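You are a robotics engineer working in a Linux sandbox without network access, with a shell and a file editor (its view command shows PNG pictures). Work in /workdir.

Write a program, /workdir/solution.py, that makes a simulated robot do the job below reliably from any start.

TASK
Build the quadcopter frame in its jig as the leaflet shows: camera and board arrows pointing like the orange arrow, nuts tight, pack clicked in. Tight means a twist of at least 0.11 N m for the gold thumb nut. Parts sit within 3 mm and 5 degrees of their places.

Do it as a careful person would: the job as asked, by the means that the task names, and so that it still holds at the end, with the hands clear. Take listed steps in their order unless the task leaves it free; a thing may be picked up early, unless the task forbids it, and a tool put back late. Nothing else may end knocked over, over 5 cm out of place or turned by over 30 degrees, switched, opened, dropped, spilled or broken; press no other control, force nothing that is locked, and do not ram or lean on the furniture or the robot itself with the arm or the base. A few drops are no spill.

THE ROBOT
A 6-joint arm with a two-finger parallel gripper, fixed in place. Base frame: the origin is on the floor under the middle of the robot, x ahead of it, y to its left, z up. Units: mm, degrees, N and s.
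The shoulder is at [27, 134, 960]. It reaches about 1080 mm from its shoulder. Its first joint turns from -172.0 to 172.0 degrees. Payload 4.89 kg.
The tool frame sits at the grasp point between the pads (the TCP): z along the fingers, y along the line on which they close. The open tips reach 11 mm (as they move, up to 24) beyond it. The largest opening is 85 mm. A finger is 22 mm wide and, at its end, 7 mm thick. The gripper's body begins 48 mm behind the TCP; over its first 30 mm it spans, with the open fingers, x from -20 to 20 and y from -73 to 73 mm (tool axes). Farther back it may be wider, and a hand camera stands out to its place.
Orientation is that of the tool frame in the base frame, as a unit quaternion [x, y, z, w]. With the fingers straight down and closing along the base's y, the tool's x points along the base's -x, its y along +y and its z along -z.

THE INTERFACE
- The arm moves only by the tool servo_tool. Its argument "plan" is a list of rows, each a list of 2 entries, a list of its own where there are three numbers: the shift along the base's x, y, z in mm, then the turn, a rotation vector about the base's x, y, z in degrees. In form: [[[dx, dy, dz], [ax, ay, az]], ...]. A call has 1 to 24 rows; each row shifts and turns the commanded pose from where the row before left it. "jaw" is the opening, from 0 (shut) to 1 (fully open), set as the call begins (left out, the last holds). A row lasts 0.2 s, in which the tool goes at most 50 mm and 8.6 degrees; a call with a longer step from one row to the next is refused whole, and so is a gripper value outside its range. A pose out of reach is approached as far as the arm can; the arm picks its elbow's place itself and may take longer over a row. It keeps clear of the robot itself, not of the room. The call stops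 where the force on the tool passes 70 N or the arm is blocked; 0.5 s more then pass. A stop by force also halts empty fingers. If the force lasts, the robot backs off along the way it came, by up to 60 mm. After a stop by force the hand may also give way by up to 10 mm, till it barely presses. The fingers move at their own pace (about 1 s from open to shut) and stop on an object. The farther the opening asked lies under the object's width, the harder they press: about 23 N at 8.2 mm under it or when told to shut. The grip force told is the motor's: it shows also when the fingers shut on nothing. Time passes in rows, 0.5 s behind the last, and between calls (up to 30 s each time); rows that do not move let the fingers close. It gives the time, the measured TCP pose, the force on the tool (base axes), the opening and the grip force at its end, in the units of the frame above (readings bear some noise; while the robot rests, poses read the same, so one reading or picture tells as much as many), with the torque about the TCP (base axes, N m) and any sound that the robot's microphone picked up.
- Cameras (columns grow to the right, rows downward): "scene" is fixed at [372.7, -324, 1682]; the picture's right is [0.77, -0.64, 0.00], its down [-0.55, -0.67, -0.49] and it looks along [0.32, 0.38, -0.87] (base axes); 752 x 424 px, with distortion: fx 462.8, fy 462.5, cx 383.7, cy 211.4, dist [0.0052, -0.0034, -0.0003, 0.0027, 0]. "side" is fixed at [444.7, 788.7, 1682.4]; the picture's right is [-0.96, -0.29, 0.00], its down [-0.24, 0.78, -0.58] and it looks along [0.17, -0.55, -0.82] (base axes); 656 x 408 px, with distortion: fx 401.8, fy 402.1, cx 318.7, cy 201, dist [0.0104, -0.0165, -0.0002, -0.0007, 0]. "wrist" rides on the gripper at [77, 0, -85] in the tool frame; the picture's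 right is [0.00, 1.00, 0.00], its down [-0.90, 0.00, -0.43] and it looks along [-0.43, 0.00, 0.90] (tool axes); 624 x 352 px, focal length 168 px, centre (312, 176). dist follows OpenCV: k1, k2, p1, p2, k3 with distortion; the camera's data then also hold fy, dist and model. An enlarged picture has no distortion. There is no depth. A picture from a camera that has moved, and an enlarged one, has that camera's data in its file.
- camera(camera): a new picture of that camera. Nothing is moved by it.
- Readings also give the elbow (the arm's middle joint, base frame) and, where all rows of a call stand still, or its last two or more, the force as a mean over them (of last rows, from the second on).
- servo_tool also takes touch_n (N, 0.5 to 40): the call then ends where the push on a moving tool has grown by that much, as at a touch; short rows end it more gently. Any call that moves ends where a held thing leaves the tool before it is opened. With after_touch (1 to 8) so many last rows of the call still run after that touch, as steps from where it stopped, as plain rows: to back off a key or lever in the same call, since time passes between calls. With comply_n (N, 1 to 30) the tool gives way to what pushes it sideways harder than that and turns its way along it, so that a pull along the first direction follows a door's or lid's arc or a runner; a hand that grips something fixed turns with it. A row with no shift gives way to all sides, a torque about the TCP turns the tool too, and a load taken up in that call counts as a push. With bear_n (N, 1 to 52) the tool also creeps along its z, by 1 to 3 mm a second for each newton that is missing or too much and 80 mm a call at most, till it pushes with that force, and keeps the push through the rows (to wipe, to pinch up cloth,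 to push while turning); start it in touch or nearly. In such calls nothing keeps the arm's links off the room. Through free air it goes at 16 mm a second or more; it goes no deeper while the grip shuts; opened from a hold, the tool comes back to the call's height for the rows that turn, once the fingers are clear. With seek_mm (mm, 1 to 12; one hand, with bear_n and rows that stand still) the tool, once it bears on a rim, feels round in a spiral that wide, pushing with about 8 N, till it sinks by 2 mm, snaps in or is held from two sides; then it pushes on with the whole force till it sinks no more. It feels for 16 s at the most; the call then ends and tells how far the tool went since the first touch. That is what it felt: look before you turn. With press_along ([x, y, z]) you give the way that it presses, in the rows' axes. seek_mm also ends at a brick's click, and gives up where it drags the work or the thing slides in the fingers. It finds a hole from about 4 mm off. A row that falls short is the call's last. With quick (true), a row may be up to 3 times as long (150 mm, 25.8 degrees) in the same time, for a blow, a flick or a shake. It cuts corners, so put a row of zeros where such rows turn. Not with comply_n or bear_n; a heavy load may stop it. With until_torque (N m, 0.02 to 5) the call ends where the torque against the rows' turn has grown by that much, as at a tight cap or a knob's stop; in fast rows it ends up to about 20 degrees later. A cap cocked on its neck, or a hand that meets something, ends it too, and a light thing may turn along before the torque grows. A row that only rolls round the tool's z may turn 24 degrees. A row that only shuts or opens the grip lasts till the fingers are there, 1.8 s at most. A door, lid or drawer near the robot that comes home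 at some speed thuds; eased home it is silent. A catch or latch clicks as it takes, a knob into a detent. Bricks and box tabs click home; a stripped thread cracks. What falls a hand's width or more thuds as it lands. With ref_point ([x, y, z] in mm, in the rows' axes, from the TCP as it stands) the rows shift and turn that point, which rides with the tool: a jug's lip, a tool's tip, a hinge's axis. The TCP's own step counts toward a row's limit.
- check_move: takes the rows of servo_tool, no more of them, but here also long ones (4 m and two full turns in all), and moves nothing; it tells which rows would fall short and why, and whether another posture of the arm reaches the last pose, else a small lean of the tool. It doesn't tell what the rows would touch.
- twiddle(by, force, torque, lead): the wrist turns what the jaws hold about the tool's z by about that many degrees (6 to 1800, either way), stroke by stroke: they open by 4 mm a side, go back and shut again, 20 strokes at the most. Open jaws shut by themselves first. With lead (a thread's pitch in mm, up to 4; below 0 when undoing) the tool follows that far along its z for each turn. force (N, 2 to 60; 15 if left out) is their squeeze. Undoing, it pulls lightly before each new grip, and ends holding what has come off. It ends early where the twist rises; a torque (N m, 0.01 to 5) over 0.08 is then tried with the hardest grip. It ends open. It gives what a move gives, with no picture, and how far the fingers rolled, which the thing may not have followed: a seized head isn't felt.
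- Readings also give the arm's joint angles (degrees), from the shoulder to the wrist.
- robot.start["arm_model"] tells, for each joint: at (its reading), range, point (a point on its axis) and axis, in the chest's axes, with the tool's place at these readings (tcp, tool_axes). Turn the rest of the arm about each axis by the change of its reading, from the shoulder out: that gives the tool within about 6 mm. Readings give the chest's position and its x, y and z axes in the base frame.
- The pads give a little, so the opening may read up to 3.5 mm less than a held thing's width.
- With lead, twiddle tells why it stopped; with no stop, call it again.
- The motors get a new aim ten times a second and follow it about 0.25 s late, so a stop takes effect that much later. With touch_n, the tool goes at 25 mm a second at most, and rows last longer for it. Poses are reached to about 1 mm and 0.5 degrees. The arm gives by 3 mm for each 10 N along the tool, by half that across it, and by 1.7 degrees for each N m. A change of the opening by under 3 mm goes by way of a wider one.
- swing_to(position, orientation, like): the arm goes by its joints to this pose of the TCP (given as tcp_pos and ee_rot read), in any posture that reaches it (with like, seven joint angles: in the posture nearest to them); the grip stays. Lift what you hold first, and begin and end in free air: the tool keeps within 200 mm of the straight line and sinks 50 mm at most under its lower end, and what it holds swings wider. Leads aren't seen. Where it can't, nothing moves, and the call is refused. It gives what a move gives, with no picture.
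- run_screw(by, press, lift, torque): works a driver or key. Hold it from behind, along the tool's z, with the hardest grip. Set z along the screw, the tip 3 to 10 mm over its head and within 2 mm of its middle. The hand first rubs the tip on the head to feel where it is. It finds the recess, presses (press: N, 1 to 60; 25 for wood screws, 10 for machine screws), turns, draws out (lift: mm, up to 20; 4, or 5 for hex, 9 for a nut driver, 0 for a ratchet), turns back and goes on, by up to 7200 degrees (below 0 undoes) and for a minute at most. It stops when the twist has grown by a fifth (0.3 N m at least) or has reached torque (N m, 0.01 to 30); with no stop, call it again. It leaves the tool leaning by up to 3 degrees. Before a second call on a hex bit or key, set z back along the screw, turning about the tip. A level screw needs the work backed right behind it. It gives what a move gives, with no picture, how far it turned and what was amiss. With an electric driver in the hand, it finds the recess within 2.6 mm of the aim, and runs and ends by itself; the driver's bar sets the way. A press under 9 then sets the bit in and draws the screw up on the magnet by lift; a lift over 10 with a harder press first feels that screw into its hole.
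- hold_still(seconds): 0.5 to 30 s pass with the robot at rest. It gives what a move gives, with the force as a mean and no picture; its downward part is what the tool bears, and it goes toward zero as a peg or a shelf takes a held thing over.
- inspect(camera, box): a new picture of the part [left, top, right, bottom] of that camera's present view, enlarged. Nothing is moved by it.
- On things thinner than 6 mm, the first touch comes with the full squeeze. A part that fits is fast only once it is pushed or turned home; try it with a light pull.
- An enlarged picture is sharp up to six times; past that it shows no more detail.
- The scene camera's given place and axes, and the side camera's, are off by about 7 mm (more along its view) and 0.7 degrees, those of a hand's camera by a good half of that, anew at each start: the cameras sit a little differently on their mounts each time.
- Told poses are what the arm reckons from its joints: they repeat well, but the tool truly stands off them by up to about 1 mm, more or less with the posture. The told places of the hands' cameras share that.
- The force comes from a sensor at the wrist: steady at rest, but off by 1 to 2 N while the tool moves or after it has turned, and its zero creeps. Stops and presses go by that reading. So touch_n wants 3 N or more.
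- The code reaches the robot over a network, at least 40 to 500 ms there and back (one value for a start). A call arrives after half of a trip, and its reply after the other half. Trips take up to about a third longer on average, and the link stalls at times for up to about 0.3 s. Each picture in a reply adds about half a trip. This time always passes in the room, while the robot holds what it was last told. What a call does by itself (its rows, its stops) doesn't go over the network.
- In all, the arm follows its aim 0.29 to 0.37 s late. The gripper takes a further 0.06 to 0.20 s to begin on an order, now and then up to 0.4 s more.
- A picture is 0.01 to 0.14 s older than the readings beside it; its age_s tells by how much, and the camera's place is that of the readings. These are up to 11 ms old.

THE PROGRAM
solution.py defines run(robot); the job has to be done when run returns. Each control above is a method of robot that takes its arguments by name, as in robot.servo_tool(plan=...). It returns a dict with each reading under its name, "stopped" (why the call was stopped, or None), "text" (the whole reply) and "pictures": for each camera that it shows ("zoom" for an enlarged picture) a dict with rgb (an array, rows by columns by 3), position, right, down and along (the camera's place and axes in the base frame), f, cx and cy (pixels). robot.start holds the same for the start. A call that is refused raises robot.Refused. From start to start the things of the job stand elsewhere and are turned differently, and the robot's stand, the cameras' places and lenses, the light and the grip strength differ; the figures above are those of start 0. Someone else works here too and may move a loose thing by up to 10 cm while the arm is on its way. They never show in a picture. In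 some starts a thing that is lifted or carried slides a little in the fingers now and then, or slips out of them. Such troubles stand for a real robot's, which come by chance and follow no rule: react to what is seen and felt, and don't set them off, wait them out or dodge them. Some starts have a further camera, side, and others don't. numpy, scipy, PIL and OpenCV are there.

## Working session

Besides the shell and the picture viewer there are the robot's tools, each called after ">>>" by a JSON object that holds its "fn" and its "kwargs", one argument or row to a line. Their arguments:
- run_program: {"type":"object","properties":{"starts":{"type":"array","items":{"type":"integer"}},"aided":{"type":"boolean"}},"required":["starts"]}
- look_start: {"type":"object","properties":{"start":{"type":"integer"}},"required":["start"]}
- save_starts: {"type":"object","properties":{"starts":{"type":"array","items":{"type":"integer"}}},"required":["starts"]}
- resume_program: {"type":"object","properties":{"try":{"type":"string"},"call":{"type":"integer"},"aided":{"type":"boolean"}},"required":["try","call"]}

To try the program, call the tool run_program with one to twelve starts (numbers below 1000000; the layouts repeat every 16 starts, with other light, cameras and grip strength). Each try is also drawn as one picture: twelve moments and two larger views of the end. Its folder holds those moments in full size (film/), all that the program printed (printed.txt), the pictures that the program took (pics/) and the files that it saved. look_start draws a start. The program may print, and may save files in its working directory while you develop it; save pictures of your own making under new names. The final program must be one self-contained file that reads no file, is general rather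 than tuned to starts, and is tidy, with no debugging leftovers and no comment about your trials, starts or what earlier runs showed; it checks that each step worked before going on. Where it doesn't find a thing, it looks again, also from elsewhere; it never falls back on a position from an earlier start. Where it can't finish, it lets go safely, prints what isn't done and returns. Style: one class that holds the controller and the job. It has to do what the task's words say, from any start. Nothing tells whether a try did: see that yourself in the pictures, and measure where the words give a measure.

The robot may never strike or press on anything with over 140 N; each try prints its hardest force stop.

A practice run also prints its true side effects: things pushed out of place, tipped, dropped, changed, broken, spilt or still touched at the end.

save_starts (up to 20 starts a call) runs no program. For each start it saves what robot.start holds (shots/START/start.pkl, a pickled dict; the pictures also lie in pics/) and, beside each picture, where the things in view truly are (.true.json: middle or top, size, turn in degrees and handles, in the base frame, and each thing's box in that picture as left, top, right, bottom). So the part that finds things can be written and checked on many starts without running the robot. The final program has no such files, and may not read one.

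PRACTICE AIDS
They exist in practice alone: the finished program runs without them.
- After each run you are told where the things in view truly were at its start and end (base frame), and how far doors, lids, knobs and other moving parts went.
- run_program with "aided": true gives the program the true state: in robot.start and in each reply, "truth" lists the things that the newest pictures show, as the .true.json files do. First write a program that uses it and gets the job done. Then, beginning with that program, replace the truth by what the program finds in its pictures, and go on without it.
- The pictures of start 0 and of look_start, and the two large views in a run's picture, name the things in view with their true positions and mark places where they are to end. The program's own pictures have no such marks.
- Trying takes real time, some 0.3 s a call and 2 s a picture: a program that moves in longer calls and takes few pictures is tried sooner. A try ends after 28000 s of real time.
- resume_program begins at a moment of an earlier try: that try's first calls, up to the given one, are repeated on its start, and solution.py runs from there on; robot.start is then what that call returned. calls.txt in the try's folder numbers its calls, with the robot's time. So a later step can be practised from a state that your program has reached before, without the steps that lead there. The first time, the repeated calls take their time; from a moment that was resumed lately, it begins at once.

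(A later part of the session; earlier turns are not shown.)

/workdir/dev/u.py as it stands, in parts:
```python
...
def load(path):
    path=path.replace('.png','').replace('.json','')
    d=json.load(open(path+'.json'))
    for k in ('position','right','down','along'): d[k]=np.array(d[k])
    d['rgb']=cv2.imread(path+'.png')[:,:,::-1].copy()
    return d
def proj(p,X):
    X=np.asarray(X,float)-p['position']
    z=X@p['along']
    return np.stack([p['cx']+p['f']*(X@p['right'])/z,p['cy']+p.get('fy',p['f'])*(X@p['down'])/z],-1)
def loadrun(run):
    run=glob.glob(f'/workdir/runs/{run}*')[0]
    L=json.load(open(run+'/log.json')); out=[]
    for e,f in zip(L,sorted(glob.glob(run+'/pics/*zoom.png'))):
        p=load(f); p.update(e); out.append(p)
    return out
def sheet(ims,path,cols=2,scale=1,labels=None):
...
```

```bash
cd /workdir; cat runs/009*/printed.txt | head -64 | cut -c1-175
```

```text
zero [0 0 0] (0, 0, 0) err [ 0.  -0.1  0. ] [0.0, 1.0, 0.0, 0.0] [1.3, 38.1, 0.0, 81.4, 119.4, 90.0, 1.3] [-0.5, 0.0, -0.1] 3.7
zero [0 0 0] (0, 0, 0) err [ 0.  -0.1  0. ] [0.0, 1.0, 0.0, 0.0] [1.3, 38.1, 0.0, 81.4, 119.4, 90.0, 1.3] [-0.6, -0.2, 0.0] 4.7
zero [0 0 0] (0, 0, 0) err [ 0.  -0.1  0. ] [0.0, 1.0, 0.0, 0.0] [1.3, 38.1, 0.0, 81.4, 119.4, 90.0, 1.3] [-0.3, 0.4, -0.1] 5.7
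x [0.2 0.  0. ] (0, 0, 0) err [-0.2 -0.1  0. ] [0.0, 1.0, 0.0, 0.0] [1.3, 38.1, 0.0, 81.4, 119.4, 90.0, 1.3] [0.3, 0.1, 0.2] 6.6
x [0.2 0.  0. ] (0, 0, 0) err [-0.4 -0.1  0. ] [0.0, 1.0, 0.0, 0.0] [1.3, 38.1, 0.0, 81.4, 119.4, 90.0, 1.3] [-0.2, 0.0, -0.5] 7.6
x [0.2 0.  0. ] (0, 0, 0) err [-0.6 -0.1  0. ] [0.0, 1.0, 0.0, 0.0] [1.3, 38.1, 0.0, 81.4, 119.4, 90.0, 1.3] [-0.6, 0.2, -0.3] 8.6
x [0.2 0.  0. ] (0, 0, 0) err [ 0.1 -0.3  0.1] [0.0, 1.0, 0.0, 0.0] [1.3, 38.2, 0.0, 81.1, 119.3, 90.0, 1.3] [-0.8, 0.2, 0.3] 9.6
x [0.2 0.  0. ] (0, 0, 0) err [-0.1 -0.3  0.2] [0.0, 1.0, 0.0, 0.0] [1.3, 38.2, 0.0, 81.1, 119.3, 90.0, 1.3] [-0.5, 0.1, -0.2] 10.5
x [0.2 0.  0. ] (0, 0, 0) err [-0.3 -0.3  0.2] [0.0, 1.0, 0.0, 0.0] [1.3, 38.2, 0.0, 81.1, 119.3, 90.0, 1.3] [-0.4, 0.0, -0.4] 11.5
x [0.2 0.  0. ] (0, 0, 0) err [-0.5 -0.3  0.2] [0.0, 1.0, 0.0, 0.0] [1.3, 38.2, 0.0, 81.1, 119.3, 90.0, 1.3] [-0.6, -0.1, -0.7] 12.5
x [0.2 0.  0. ] (0, 0, 0) err [-0.7 -0.3  0.2] [0.0, 1.0, 0.0, 0.0] [1.3, 38.2, 0.0, 81.1, 119.3, 90.0, 1.3] [-0.7, 0.1, -0.1] 13.5
x [0.2 0.  0. ] (0, 0, 0) err [ 0.3 -0.2  0.2] [0.0, 1.0, 0.0, 0.0] [1.3, 38.4, 0.0, 80.8, 119.2, 90.0, 1.3] [-0.6, 0.1, 0.0] 14.4
x [0.2 0.  0. ] (0, 0, 0) err [-0.1 -0.3  0.3] [0.0, 1.0, 0.0, 0.0] [1.3, 38.3, 0.0, 80.9, 119.2, 90.0, 1.3] [-0.3, 0.0, 0.1] 15.4
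x [-0.2  0.   0. ] (0, 0, 0) err [ 0.1 -0.3  0.3] [0.0, 1.0, 0.0, 0.0] [1.3, 38.3, 0.0, 80.9, 119.2, 90.0, 1.3] [-0.2, -0.1, 0.3] 16.4
x [-0.2  0.   0. ] (0, 0, 0) err [ 0.3 -0.3  0.3] [0.0, 1.0, 0.0, 0.0] [1.3, 38.3, 0.0, 80.9, 119.2, 90.0, 1.3] [0.1, -0.1, 0.2] 17.3
x [-0.2  0.   0. ] (0, 0, 0) err [ 0.5 -0.3  0.3] [0.0, 1.0, 0.0, 0.0] [1.3, 38.3, 0.0, 80.9, 119.2, 90.0, 1.3] [-0.3, -0.2, 0.3] 18.5
x [-0.2  0.   0. ] (0, 0, 0) err [0.1 0.4 0.2] [0.0, 1.0, 0.0, 0.0] [1.4, 38.2, 0.0, 81.0, 119.3, 90.0, 1.4] [0.0, 0.0, 0.1] 19.4
x [-0.2  0.   0. ] (0, 0, 0) err [-0.4 -0.3  0.1] [0.0, 1.0, 0.0, 0.0] [1.3, 38.1, 0.0, 81.2, 119.4, 90.0, 1.3] [-0.2, 0.3, 0.0] 20.4
x [-0.2  0.   0. ] (0, 0, 0) err [-0.2 -0.3  0.2] [0.0, 1.0, 0.0, 0.0] [1.3, 38.1, 0.0, 81.2, 119.3, 90.0, 1.3] [-0.1, -0.5, -0.5] 21.4
x [-0.2  0.   0. ] (0, 0, 0) err [-0.  -0.3  0.2] [0.0, 1.0, 0.0, 0.0] [1.3, 38.1, 0.0, 81.2, 119.3, 90.0, 1.3] [-0.2, 0.4, -0.1] 22.4
x [-0.2  0.   0. ] (0, 0, 0) err [ 0.2 -0.3  0.2] [0.0, 1.0, 0.0, 0.0] [1.3, 38.1, 0.0, 81.2, 119.3, 90.0, 1.3] [0.0, 0.2, -0.4] 23.3
x [-0.2  0.   0. ] (0, 0, 0) err [ 0.4 -0.3  0.2] [0.0, 1.0, 0.0, 0.0] [1.3, 38.1, 0.0, 81.2, 119.3, 90.0, 1.3] [0.0, 0.0, -0.1] 24.3
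x [-0.2  0.   0. ] (0, 0, 0) err [ 0.6 -0.3  0.2] [0.0, 1.0, 0.0, 0.0] [1.3, 38.1, 0.0, 81.2, 119.3, 90.0, 1.3] [-0.1, 0.3, -0.2] 25.3
y [0.  0.5 0. ] (0, 0, 0) err [-0.2 -0.1  0.3] [0.0, 1.0, 0.0, 0.0] [1.3, 38.1, 0.0, 81.3, 119.4, 90.0, 1.4] [0.2, -0.3, 0.2] 26.2
y [0.  0.5 0. ] (0, 0, 0) err [-0.2 -0.6  0.3] [0.0, 1.0, 0.0, 0.0] [1.3, 38.1, 0.0, 81.3, 119.4, 90.0, 1.4] [-0.1, 0.2, -0.5] 27.2
y [0.  0.5 0. ] (0, 0, 0) err [-0.3  0.2  0.3] [0.0, 1.0, 0.0, 0.0] [1.5, 38.1, 0.0, 81.3, 119.4, 90.0, 1.5] [0.4, -0.2, 0.1] 28.1
y [0.  0.5 0. ] (0, 0, 0) err [-0.3 -0.4  0.3] [0.0, 1.0, 0.0, 0.0] [1.5, 38.1, 0.0, 81.3, 119.4, 90.0, 1.5] [-0.1, -0.4, 0.4] 29.1
y [0.  0.5 0. ] (0, 0, 0) err [ 0.3 -0.2  0.4] [0.0, 1.0, 0.0, 0.0] [1.5, 38.2, 0.0, 81.1, 119.3, 90.0, 1.6] [0.1, -0.2, -0.4] 30.1
y [0.  0.5 0. ] (0, 0, 0) err [ 0.4 -0.7  0.4] [0.0, 1.0, 0.0, 0.0] [1.5, 38.2, 0.0, 81.1, 119.3, 90.0, 1.6] [-0.4, 0.0, 0.0] 31.1
y [0.  0.5 0. ] (0, 0, 0) err [-0.5 -0.2  0.3] [0.0, 1.0, 0.0, 0.0] [1.6, 38.1, 0.0, 81.3, 119.4, 90.0, 1.6] [-0.4, 0.1, -0.3] 32.0
y [0.  0.5 0. ] (0, 0, 0) err [ 0.2 -0.1  0.4] [0.0, 1.0, 0.0, 0.0] [1.6, 38.2, 0.0, 81.1, 119.3, 90.0, 1.7] [0.1, -0.4, 0.1] 33.0
z [ 0  0 -1] (0, 0, 0) err [0.3 0.2 0.4] [0.0, 1.0, 0.0, 0.0] [1.6, 38.3, 0.0, 81.1, 119.4, 90.0, 1.7] [0.1, 0.0, 0.0] 34.0
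z [ 0  0 -1] (0, 0, 0) err [ 0.4 -0.1  0.1] [0.0, 1.0, 0.0, 0.0] [1.6, 38.3, 0.0, 81.2, 119.5, 90.0, 1.7] [-0.3, -0.4, 0.6] 35.0
z [ 0  0 -1] (0, 0, 0) err [0.3 0.2 0.4] [0.0, 1.0, 0.0, 0.0] [1.6, 38.4, 0.0, 81.2, 119.6, 90.0, 1.7] [0.0, -0.4, 0.4] 35.9
z [ 0  0 -1] (0, 0, 0) err [0.2 0.1 0.2] [0.0, 1.0, 0.0, 0.0] [1.6, 38.5, 0.0, 81.3, 119.7, 90.0, 1.7] [0.2, 0.0, 0.5] 36.9
z [ 0  0 -1] (0, 0, 0) err [0.3 0.  0.1] [0.0, 1.0, 0.0, 0.0] [1.6, 38.6, 0.0, 81.3, 119.9, 90.0, 1.7] [0.2, -0.1, 0.5] 37.9
z [ 0  0 -1] (0, 0, 0) err [0.4 0.  0.5] [0.0, 1.0, 0.0, 0.0] [1.6, 38.6, 0.0, 81.4, 120.0, 90.0, 1.7] [0.0, 0.2, 0.6] 38.8
z [ 0  0 -1] (0, 0, 0) err [0.4 0.  0.3] [0.0, 1.0, 0.0, 0.0] [1.6, 38.7, 0.0, 81.4, 120.1, 90.0, 1.7] [-0.1, 0.3, 0.2] 39.8
z [ 0  0 -1] (0, 0, 0) err [0.3 0.  0.1] [0.0, 1.0, 0.0, 0.0] [1.6, 38.8, 0.0, 81.4, 120.2, 90.0, 1.7] [0.0, 0.2, 0.6] 40.8
zz [ 0  0 20] (0, 0, 0) err [ 0.2 -0.1  0. ] [0.0, 1.0, 0.0, 0.0] [1.6, 37.4, 0.0, 80.5, 117.9, 90.0, 1.7] [0.1, 0.0, -0.6] 42.4
zz [  0   0 -20] (0, 0, 0) err [0.2 0.1 0.4] [0.0, 1.0, 0.0, 0.0] [1.6, 38.8, 0.0, 81.4, 120.2, 90.0, 1.7] [-0.1, 0.1, 0.1] 43.9
zz [ 0  0 20] (0, 0, 0) err [ 0.   0.1 -0.1] [0.0, 1.0, 0.0, 0.0] [1.6, 37.4, 0.0, 80.5, 118.0, 90.0, 1.7] [0.0, -0.1, -0.8] 45.5
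zz [  0   0 -20] (0, 0, 0) err [0.1 0.  0.8] [0.0, 1.0, 0.0, 0.0] [1.6, 38.7, 0.0, 81.4, 120.2, 90.0, 1.7] [-0.1, 0.0, 0.7] 47.0
zz [ 0  0 20] (0, 0, 0) err [-0.2  0.2  0.2] [0.0, 1.0, 0.0, 0.0] [1.7, 37.4, 0.0, 80.5, 117.9, 90.0, 1.7] [-0.3, 0.1, -0.2] 48.6
zz [  0   0 -20] (0, 0, 0) err [0.2 0.3 0.7] [0.0, 1.0, 0.0, 0.0] [1.7, 38.7, 0.0, 81.4, 120.2, 90.0, 1.7] [-0.1, -0.4, 0.2] 50.2
xx [40  0  0] (0, 0, 0) err [-0.3  0.4  0.1] [0.0, 1.0, 0.0, 0.0] [1.6, 43.6, 0.0, 72.8, 116.3, 90.0, 1.6] [-0.3, 0.4, -0.1] 51.9
xx [-40   0   0] (0, 0, 0) err [0.1 0.2 0.5] [0.0, 1.0, 0.0, 0.0] [1.6, 38.7, 0.0, 81.5, 120.2, 90.0, 1.7] [0.4, -0.4, -0.3] 53.7
xx [40  0  0] (0, 0, 0) err [-0.6 -0.2 -0.5] [0.0, 1.0, 0.0, 0.0] [1.5, 43.5, 0.0, 72.9, 116.4, 90.0, 1.6] [-0.6, -0.1, 0.0] 55.5
xx [-40   0   0] (0, 0, 0) err [-0.3 -0.4  0.1] [0.0, 1.0, 0.0, 0.0] [1.6, 38.7, 0.0, 81.6, 120.3, 90.0, 1.6] [0.2, 0.3, 0.0] 57.3
yy [ 0 40  0] (0, 0, 0) err [-0.4 -0.4 -0.2] [0.0, 1.0, 0.0, 0.0] [4.8, 39.9, 0.0, 79.5, 119.4, 90.0, 4.9] [-0.1, -0.6, 0.0] 59.1
yy [  0 -40   0] (0, 0, 0) err [-0.6 -0.2  0.8] [0.0, 1.0, 0.0, 0.0] [1.6, 38.7, 0.0, 81.6, 120.2, 90.0, 1.7] [0.0, 0.7, -0.1] 60.8
yy [ 0 40  0] (0, 0, 0) err [-0.3 -0.5  0.2] [0.0, 1.0, 0.0, 0.0] [4.8, 39.8, 0.0, 79.5, 119.4, 90.0, 4.9] [-0.2, -0.6, -0.1] 62.6
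yy [  0 -40   0] (0, 0, 0) err [-0.2  0.   0.2] [0.0, 1.0, 0.0, 0.0] [1.6, 38.7, 0.0, 81.6, 120.2, 90.0, 1.7] [-0.2, 0.5, -0.2] 64.3
r [0 0 0] (0, 0, 0.2) err [-0.2  0.   0.2] [0.0, 1.0, 0.0, 0.0] [1.6, 38.7, 0.0, 81.5, 120.2, 90.0, 1.7] [-0.1, 0.4, 0.2] 65.3
r [0 0 0] (0, 0, 0.2) err [-0.2  0.   0.2] [-0.004, 1.0, 0.0, 0.0] [1.6, 38.7, 0.0, 81.5, 120.2, 90.0, 1.2] [-0.1, 0.3, 0.2] 66.3
r [0 0 0] (0, 0, 0.2) err [-0.2  0.   0.2] [-0.004, 1.0, 0.0, 0.0] [1.6, 38.7, 0.0, 81.6, 120.2, 90.0, 1.2] [-0.1, 0.3, -0.1] 67.3
r [0 0 0] (0, 0, 0.2) err [-0.2  0.   0.2] [-0.004, 1.0, 0.0, 0.0] [1.6, 38.7, 0.0, 81.5, 120.2, 90.0, 1.2] [-0.2, 0.3, 0.1] 68.2
r [0 0 0] (0, 0, 0.2) err [-0.2  0.   0.2] [-0.009, 1.0, 0.0, 0.0] [1.6, 38.7, 0.0, 81.5, 120.2, 90.0, 0.7] [0.2, 0.4, 0.2] 69.2
r [0 0 0] (0, 0, 0.2) err [-0.2  0.   0.2] [-0.009, 1.0, 0.0, 0.0] [1.6, 38.7, 0.0, 81.5, 120.2, 90.0, 0.7] [-0.4, 0.1, 0.2] 70.2
r [0 0 0] (0, 0.2, 0) err [-0.2  0.   0.2] [-0.009, 1.0, 0.0, 0.0] [1.6, 38.7, 0.0, 81.5, 120.2, 90.0, 0.7] [-0.4, 0.0, 0.0] 71.1
r [0 0 0] (0, 0.2, 0) err [-0.2  0.   0.2] [-0.009, 1.0, 0.0, 0.0] [1.6, 38.7, 0.0, 81.5, 120.2, 90.0, 0.7] [0.0, 0.3, 0.1] 72.1
r [0 0 0] (0, 0.2, 0) err [-0.2  0.   0.1] [-0.009, 1.0, 0.0, -0.006] [1.7, 39.0, 0.0, 80.8, 119.1, 90.0, 0.7] [-0.4, 0.2, -0.1] 73.1
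r [0 0 0] (0, 0.2, 0) err [-0.1  0.   0.2] [-0.009, 1.0, 0.0, -0.006] [1.7, 39.0, 0.0, 80.8, 119.1, 90.0, 0.7] [-0.1, 0.5, -0.1] 74.0
touch [ 0  0 -5] (0, 0, 0) err [0.2 0.1 0.3] [-0.009, 1.0, 0.0, -0.006] [1.7, 39.3, 0.0, 81.0, 119.7, 90.0, 0.7] [0.0, 0.0, 0.2] 75.8
```

```bash
cd /workdir
cat > /tmp/ba.py <<'E'
import sys; sys.path.insert(0,'dev')
from u import *
from scipy.spatial.transform import Rotation as Ro
from scipy.optimize import least_squares
for run in ('007','008'):
    P=[p for p in loadrun(run) if p['tag'] not in('jaw',)]
    if run=='008': P=P[:13]
    S=cv2.SIFT_create(contrastThreshold=.02); F=[S.detectAndCompute(cv2.cvtColor(p['rgb'],cv2.COLOR_RGB2GRAY),None) for p in P]
    bf=cv2.BFMatcher(); M=[]
    def ray(p,k): return np.array([(k.pt[0]+.5-p['cx'])/p['f'],(k.pt[1]+.5-p['cy'])/p['f'],1])
    for i in range(len(P)):
        for j in range(i):
            if np.linalg.norm(P[i]['position']-P[j]['position'])<30 or F[i][1] is None or F[j][1] is None or len(F[j][1])<3: continue
            for a,b in bf.knnMatch(F[i][1],F[j][1],k=2):
                if a.distance<.75*b.distance: M.append((i,j,ray(P[i],F[i][0][a.queryIdx]),ray(P[j],F[j][0][a.trainIdx])))
    I=np.array([m[0] for m in M]);J=np.array([m[1] for m in M]);A=np.array([m[2] for m in M]);B=np.array([m[3] for m in M])
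    C=np.array([np.array([p['right'],p['down'],p['along']]).T for p in P]);O=np.array([p['position'] for p in P])
    def res(x,full=False):
        Cc=C@Ro.from_rotvec(x[3:],degrees=True).as_matrix();Oc=O+C@x[:3]
        a=np.einsum('nij,nj->ni',Cc[I],A);b=np.einsum('nij,nj->ni',Cc[J],B);n=np.cross(a,b);n/=np.linalg.norm(n,axis=1)[:,None]
        d=Oc[J]-Oc[I]
        if full:
            t=np.einsum('ni,ni->n',np.cross(d,b),n)/np.linalg.norm(np.cross(a,b),axis=1); return Oc[I]+a*t[:,None]
        return (d*n).sum(1)
    X=res(np.zeros(6),True);ok=(abs(res(np.zeros(6)))<12)&(abs(X[:,2]-770)<50);I,J,A,B=I[ok],J[ok],A[ok],B[ok]
    x=np.zeros(6)
    for s in (3,1,.4,.2): x=least_squares(res,x,loss='cauchy',f_scale=s).x
    r=res(x);print(run,len(r),x.round(3),(abs(r)<.5).sum(),np.median(abs(r)))
E
python3 /tmp/ba.py
```

```text
007 811 [ 1.26   3.044  5.49   0.526 -0.503  0.565] 341 0.9345620136442667
008 135 [ -5.505 -15.445  22.66   -2.164   1.354   0.788] 23 2.839685496241237
```

>>> {"fn": "save_starts", "kwargs": {
  "starts": [16,17,18,19,35,100,1000,54321,999999]
}}

```text
shots/16: start.pkl, pics/000_scene.true.json, pics/000_wrist.true.json, pics/000_side.true.json
shots/17: start.pkl, pics/000_scene.true.json, pics/000_wrist.true.json, pics/000_side.true.json
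shots/18: start.pkl, pics/000_scene.true.json, pics/000_wrist.true.json, pics/000_side.true.json
shots/19: start.pkl, pics/000_scene.true.json, pics/000_wrist.true.json, pics/000_side.true.json
shots/35: start.pkl, pics/000_scene.true.json, pics/000_wrist.true.json, pics/000_side.true.json
shots/100: start.pkl, pics/000_scene.true.json, pics/000_wrist.true.json, pics/000_side.true.json
shots/1000: start.pkl, pics/000_scene.true.json, pics/000_wrist.true.json, pics/000_side.true.json
shots/54321: start.pkl, pics/000_scene.true.json, pics/000_wrist.true.json, pics/000_side.true.json
shots/999999: start.pkl, pics/000_scene.true.json, pics/000_wrist.true.json, pics/000_side.true.json
```

```bash
cd /workdir; cat > /tmp/a.py <<'E'
import pickle,json,numpy as np,cv2,glob
for s in (0,16,1,17,3,19,35,4,100,8,1000,15,999999):
    d=pickle.load(open(f'shots/{s}/start.pkl','rb'))
    th={}
    for f in glob.glob(f'shots/{s}/pics/*.true.json'):
        for t in json.load(open(f))['things']: th[(t['name'],tuple(t['centre']))]=t
    print(s,d['tcp_pos'],d['chest position'],d['pictures']['scene']['position'],[(t['centre'],t['yaw']) for k,t in sorted(th.items()) if 'mount' in t['name'] or 'red' in t['name']])
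E
python3 /tmp/a.py
cat > dev/rect.py <<'E'
from u import *
from scipy.spatial.transform import Rotation as Ro
def cal(p,x):
    p=dict(p);C=np.array([p['right'],p['down'],p['along']]).T
    p['position']=p['position']+C@x[:3];p['right'],p['down'],p['along']=(C@Ro.from_rotvec(x[3:],degrees=True).as_matrix()).T
    return p
def rect(p,o,ex,ey,xr,yr,S=6,grid=10):
    u,v=np.meshgrid(np.arange(xr[0],xr[1],1/S),np.arange(yr[1],yr[0],-1/S))
    X=np.array(o)+u[...,None]*ex+v[...,None]*ey
    q=(proj(p,X)-.5).astype(np.float32)
    im=cv2.remap(p['rgb'],q[...,0],q[...,1],cv2.INTER_CUBIC)
    for x in range(int(np.ceil(xr[0]/grid))*grid,int(xr[1]),grid):
        c=int(round((x-xr[0])*S)); im[::3,c]=(255,255,0); cv2.putText(im,str(x),(c+1,10),0,.35,(255,0,255),1)
    for y in range(int(np.ceil((yr[0]+.5)/grid))*grid,int(yr[1]),grid):
        c=int(round((yr[1]-y)*S)); im[c,::3]=(255,255,0); cv2.putText(im,str(y),(1,c-1),0,.35,(255,0,255),1)
    return im
def tri(*a):
    A=np.zeros((3,3));b=np.zeros(3)
    for p,(u,v) in a:
        d=p['along']+(u-p['cx'])/p['f']*p['right']+(v-p['cy'])/p['f']*p['down'];d/=np.linalg.norm(d)
        M=np.eye(3)-np.outer(d,d);A+=M;b+=M@p['position']
    return np.linalg.solve(A,b)
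E
cat > /tmp/a.py <<'E'
import sys; sys.path.insert(0,'dev')
from rect import *
x=np.array([ 1.26,3.044,5.49,0.526,-0.503,0.565])
P=[cal(p,x) for p in loadrun('007')]
J=P[:5]
print('post',tri((J[0],(205,261)),(J[1],(833-624,250)),(J[2],(201,405-352)),(J[3],(1023-624,627-352))))
print('post',tri((J[0],(418,259)),(J[1],(1042-624,250)),(J[2],(229,626-352)),(J[3],(1046-624,404-352)),(J[4],(152,843-704))))
print('screw',tri((J[0],(185,277)),(J[1],(812-624,259)),(J[2],(176,362-352)),(J[3],(1037-624,640-352))))
print('screw',tri((J[0],(440,275)),(J[1],(1067-624,259)),(J[2],(215,641-352)),(J[3],(1071-624,361-352)),(J[4],(121,844-704))))
print('arrow',tri((J[1],(888-624,35)),(J[2],(450,486-352)),(J[3],(812-624,561-352)),(J[4],(401,963-704))))
ex,ey=np.array([0,-1.,0]),np.array([1.,0,0])
sheet([rect(J[0],[760,150,746],ex,ey,(-110,110),(-110,110),3.4),rect(J[1],[760,150,746],ex,ey,(-110,110),(-110,110),3.4),rect(J[0],[760,150,758],ex,ey,(-110,110),(-110,110),3.4),rect(J[1],[760,150,758],ex,ey,(-110,110),(-110,110),3.4)],'/tmp/v.png')
E
python3 /tmp/a.py
```

```text
0 [444.4, 231.9, 1001.7] [0.1, -0.0, 960.2] [ 372.7 -324.  1682. ] [([780.0, 44.0, 753.0], -146.0), ([967.0, -111.0, 756.0], 82.0), ([815.0, -52.0, 759.0], -90.0)]
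16 [522.3, -73.0, 1049.1] [-0.0, -0.3, 960.0] [ 281.9  687.7 1692.5] [([780.0, 44.0, 753.0], -146.0), ([967.0, -111.0, 756.0], 82.0), ([815.0, -52.0, 759.0], -90.0)]
1 [608.7, 138.6, 1028.9] [-0.1, 0.1, 960.2] [ 297.4 -727.2 1426.7] [([946.0, -265.0, 749.0], 154.0), ([662.0, -126.0, 756.0], -97.0), ([815.0, -202.0, 759.0], -90.0)]
17 [339.8, -366.5, 1049.1] [-0.1, 0.0, 960.1] [ 185.   588.7 1540.4] [([947.0, -265.0, 749.0], 154.0), ([662.0, -125.0, 756.0], -97.0), ([815.0, -202.0, 759.0], -90.0)]
3 [513.3, 225.4, 1009.0] [0.2, -0.0, 959.9] [ 575.  -663.3 1552.8] [([1044.0, -310.0, 749.0], -124.0), ([903.0, 85.0, 756.0], -162.0), ([865.0, -102.0, 759.0], -90.0)]
19 [560.8, -10.8, 1085.1] [-0.2, -0.0, 959.9] [ 163.7  794.7 1431.8] [([1044.0, -310.0, 749.0], -124.0), ([903.0, 85.0, 756.0], -162.0), ([865.0, -102.0, 759.0], -90.0)]
35 [371.2, -281.5, 1083.9] [-0.1, 0.1, 960.0] [ 357.5 -792.9 1871.6] [([1044.0, -310.0, 749.0], -124.0), ([903.0, 85.0, 756.0], -162.0), ([865.0, -102.0, 759.0], -90.0)]
4 [475.2, 386.6, 1003.0] [0.1, 0.0, 959.9] [ 368.5 -419.6 1772.2] [([650.0, -405.0, 749.0], 81.0), ([660.0, -228.0, 756.0], 155.0), ([915.0, -102.0, 759.0], -90.0)]
100 [640.1, 10.3, 1016.8] [-0.0, 0.0, 960.0] [ 526.7  749.1 1717.8] [([650.0, -405.0, 749.0], 81.0), ([660.0, -228.0, 756.0], 155.0), ([915.0, -102.0, 759.0], -90.0)]
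8 [377.3, -306.1, 1049.0] [-0.0, -0.0, 960.2] [ 270.3  535.7 1638.1] [([786.0, -200.0, 755.0], 167.0), ([836.0, -439.0, 756.0], 42.0), ([865.0, -152.0, 759.0], -90.0)]
1000 [523.5, 198.8, 1031.5] [0.1, -0.1, 959.9] [ 267.6 -594.  1615.1] [([786.0, -200.0, 755.0], 167.0), ([835.0, -439.0, 756.0], 42.0), ([865.0, -152.0, 759.0], -90.0)]
15 [557.2, -63.0, 994.8] [0.1, -0.1, 959.9] [ 319.9  600.5 1625.7] [([787.0, -187.0, 755.0], -123.0), ([797.0, 144.0, 761.0], -180.0), ([915.0, -152.0, 759.0], -90.0)]
999999 [450.8, -386.9, 1045.5] [0.1, 0.0, 959.9] [ 348.5 -503.4 1649.9] [([787.0, -187.0, 755.0], -123.0), ([797.0, 144.0, 761.0], -180.0), ([915.0, -152.0, 759.0], -90.0)]
post [821.82796843  71.04587932 754.27147593]
post [822.76348127 228.10235691 753.55440761]
screw [836.7315447   49.77283022 745.1562163 ]
screw [837.01430387 249.83890826 745.66643335]
arrow [670.82332321 123.25257068 745.67794457]
```

View /tmp/v.png

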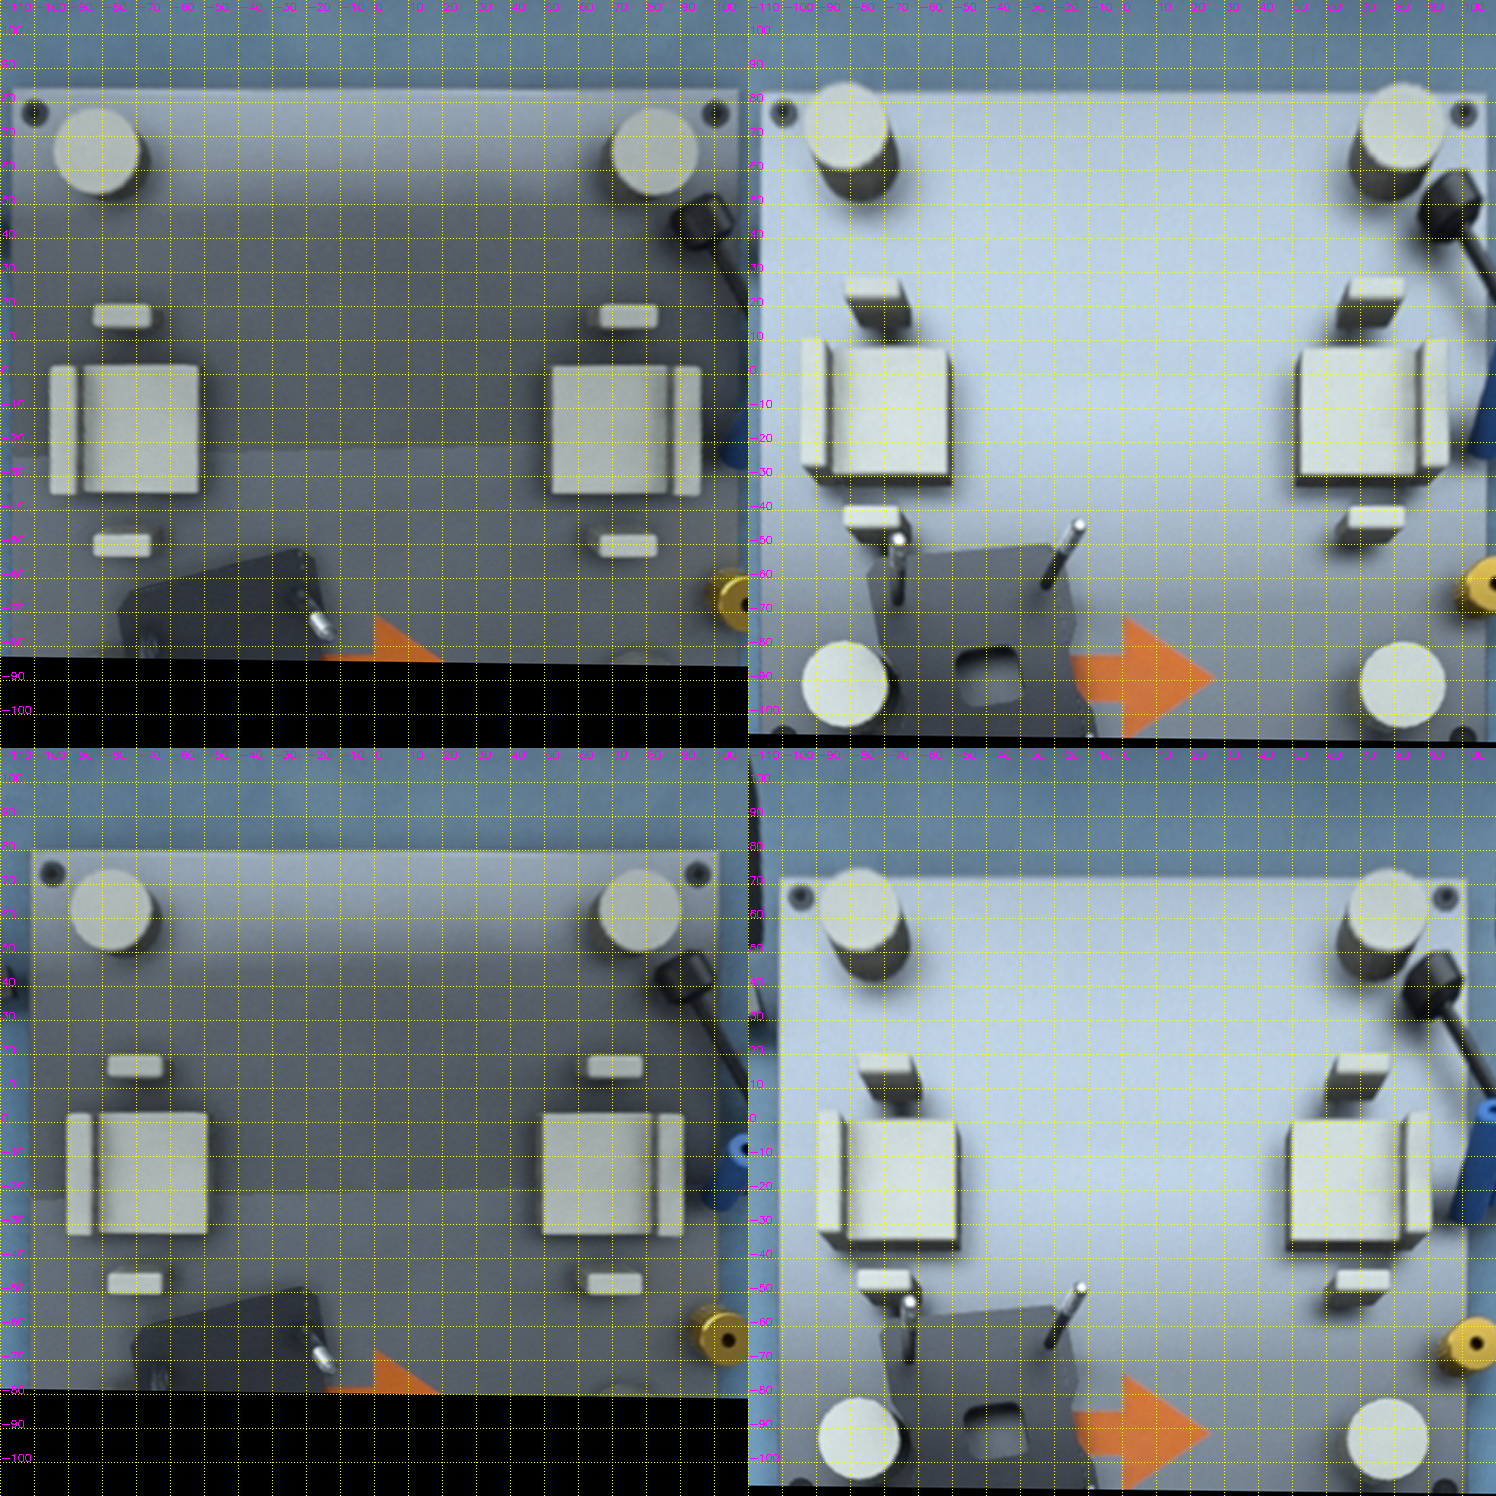

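```bash
cd /workdir
cat > /tmp/a.py <<'E'
import sys; sys.path.insert(0,'dev')
from rect import *
x=np.array([ 1.26,3.044,5.49,0.526,-0.503,0.565])
P=[cal(p,x) for p in loadrun('007')]
g=lambda t:[p for p in P if p['tag']==t]
C=g('clip')
h=[tri((C[0],(91,100)),(C[1],(717-624,119))),tri((C[0],(510,102)),(C[1],(1144-624,96))),tri((C[0],(508,229)),(C[1],(1134-624,208))),tri((C[0],(104,236)),(C[1],(737-624,234)))]
h=np.array(h);o=h.mean(0);ex=h[1]+h[2]-h[0]-h[3];ex/=np.linalg.norm(ex);ey=h[0]+h[1]-h[2]-h[3];ey-=ex*(ey@ex);ey/=np.linalg.norm(ey)
print('clip',o,ex,ey,((h-o)@np.array([ex,ey,np.cross(ex,ey)]).T).round(2))
a=rect(C[0],o,ex,ey,(-88,88),(-33,33),7)
B=g('bottom')
h=np.array([tri((B[0],(61,63)),(B[1],(698-624,140))),tri((B[0],(557,48)),(B[1],(1175-624,131))),tri((B[0],(549,207)),(B[1],(1161-624,256))),tri((B[0],(76,217)),(B[1],(720-624,263)))])
o=h.mean(0);ex=h[1]+h[2]-h[0]-h[3];ex/=np.linalg.norm(ex);ey=h[0]+h[1]-h[2]-h[3];ey-=ex*(ey@ex);ey/=np.linalg.norm(ey);ez=np.cross(ex,ey);Rb=np.array([ex,ey,ez])
print('bottom',o,ex,ey,((h-o)@Rb.T).round(2))
for a_,b_ in (((242,112),(866,90)),((376,109),(1008,88)),((260,96),(889,142)),((360,93),(984,140)),((88,117),(703,90)),((534,104),(1172,81))): print((Rb@(tri((B[0],a_),(B[1],(b_[0]-624,b_[1])))-o)).round(1))
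b=rect(B[0],o-43*ez,ex,ey,(-88,88),(-33,33),7)
A=g('arm')
pts=[tri((A[0],a_),(A[1],(b_[0]-624,b_[1]))) for a_,b_ in (((486,66),(1122,138)),((435,88),(1071,138)),((534,45),(1169,138)),((146,285),(738,229)),((149,247),(748,187)),((131,206),(744,139)))]
print(np.round(pts,1))
ex=pts[3]-pts[0];ex[2]=0;ex/=np.linalg.norm(ex);ey=np.cross([0,0,1],ex);o=pts[0]-ex*21.57
c=np.vstack([rect(A[0],o,ex,ey,(-20,156),(-20,20),7)])
cv2.imwrite('/tmp/v.png',np.vstack([a,b,c])[:,:,::-1])
L=[]
for t,o,ex in (('red',[815,-52,761],[0,-1,0]),('blue',[815,-145,760],[1,0,0]),('green',[815,-228,760],[0,1,0]),('purple',[735,-228,760],[0,-1,0])):
    ex=np.array(ex,float);L.append(rect(g(t)[1],o,ex,np.cross([0,0,1],ex),*(((-36,36),(-36,36),7,10) if t=='red' else ((-24,24),(-24,24),10.5,5))))
sheet(L,'/tmp/v2.png')
E
python3 /tmp/a.py
```

```text
clip [536.95299717  16.41373294 757.01785378] [-0.25838045  0.96156002 -0.09296165] [-0.9247537  -0.27402176 -0.26408839] [[-7.016e+01  2.098e+01 -7.000e-02]
 [ 6.984e+01  2.091e+01  7.000e-02]
 [ 7.051e+01 -2.091e+01 -7.000e-02]
 [-7.019e+01 -2.098e+01  7.000e-02]]
bottom [626.65971918 167.18715905 797.06243181] [-0.98233503 -0.18712059 -0.00194438] [ 0.18079279 -0.94633193 -0.26789894] [[-70.03  20.82  -0.2 ]
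 [ 69.56  21.03   0.2 ]
 [ 69.92 -21.03  -0.2 ]
 [-69.46 -20.82   0.2 ]]
[-24.2  22.9 -40.2]
[ 24.2  22.7 -40. ]
[-14.7  15.2 -10.2]
[ 15.1  15.3 -10.2]
[-80.8  23.4 -42.3]
[ 80.7  23.6 -41.4]
[[710.1 664.4 743.4]
 [720.8 657.5 744.1]
 [700.2 670.6 743.1]
 [786.1 618.1 777.6]
 [784.2 616.7 765.7]
 [780.6 609.1 758.8]]
```

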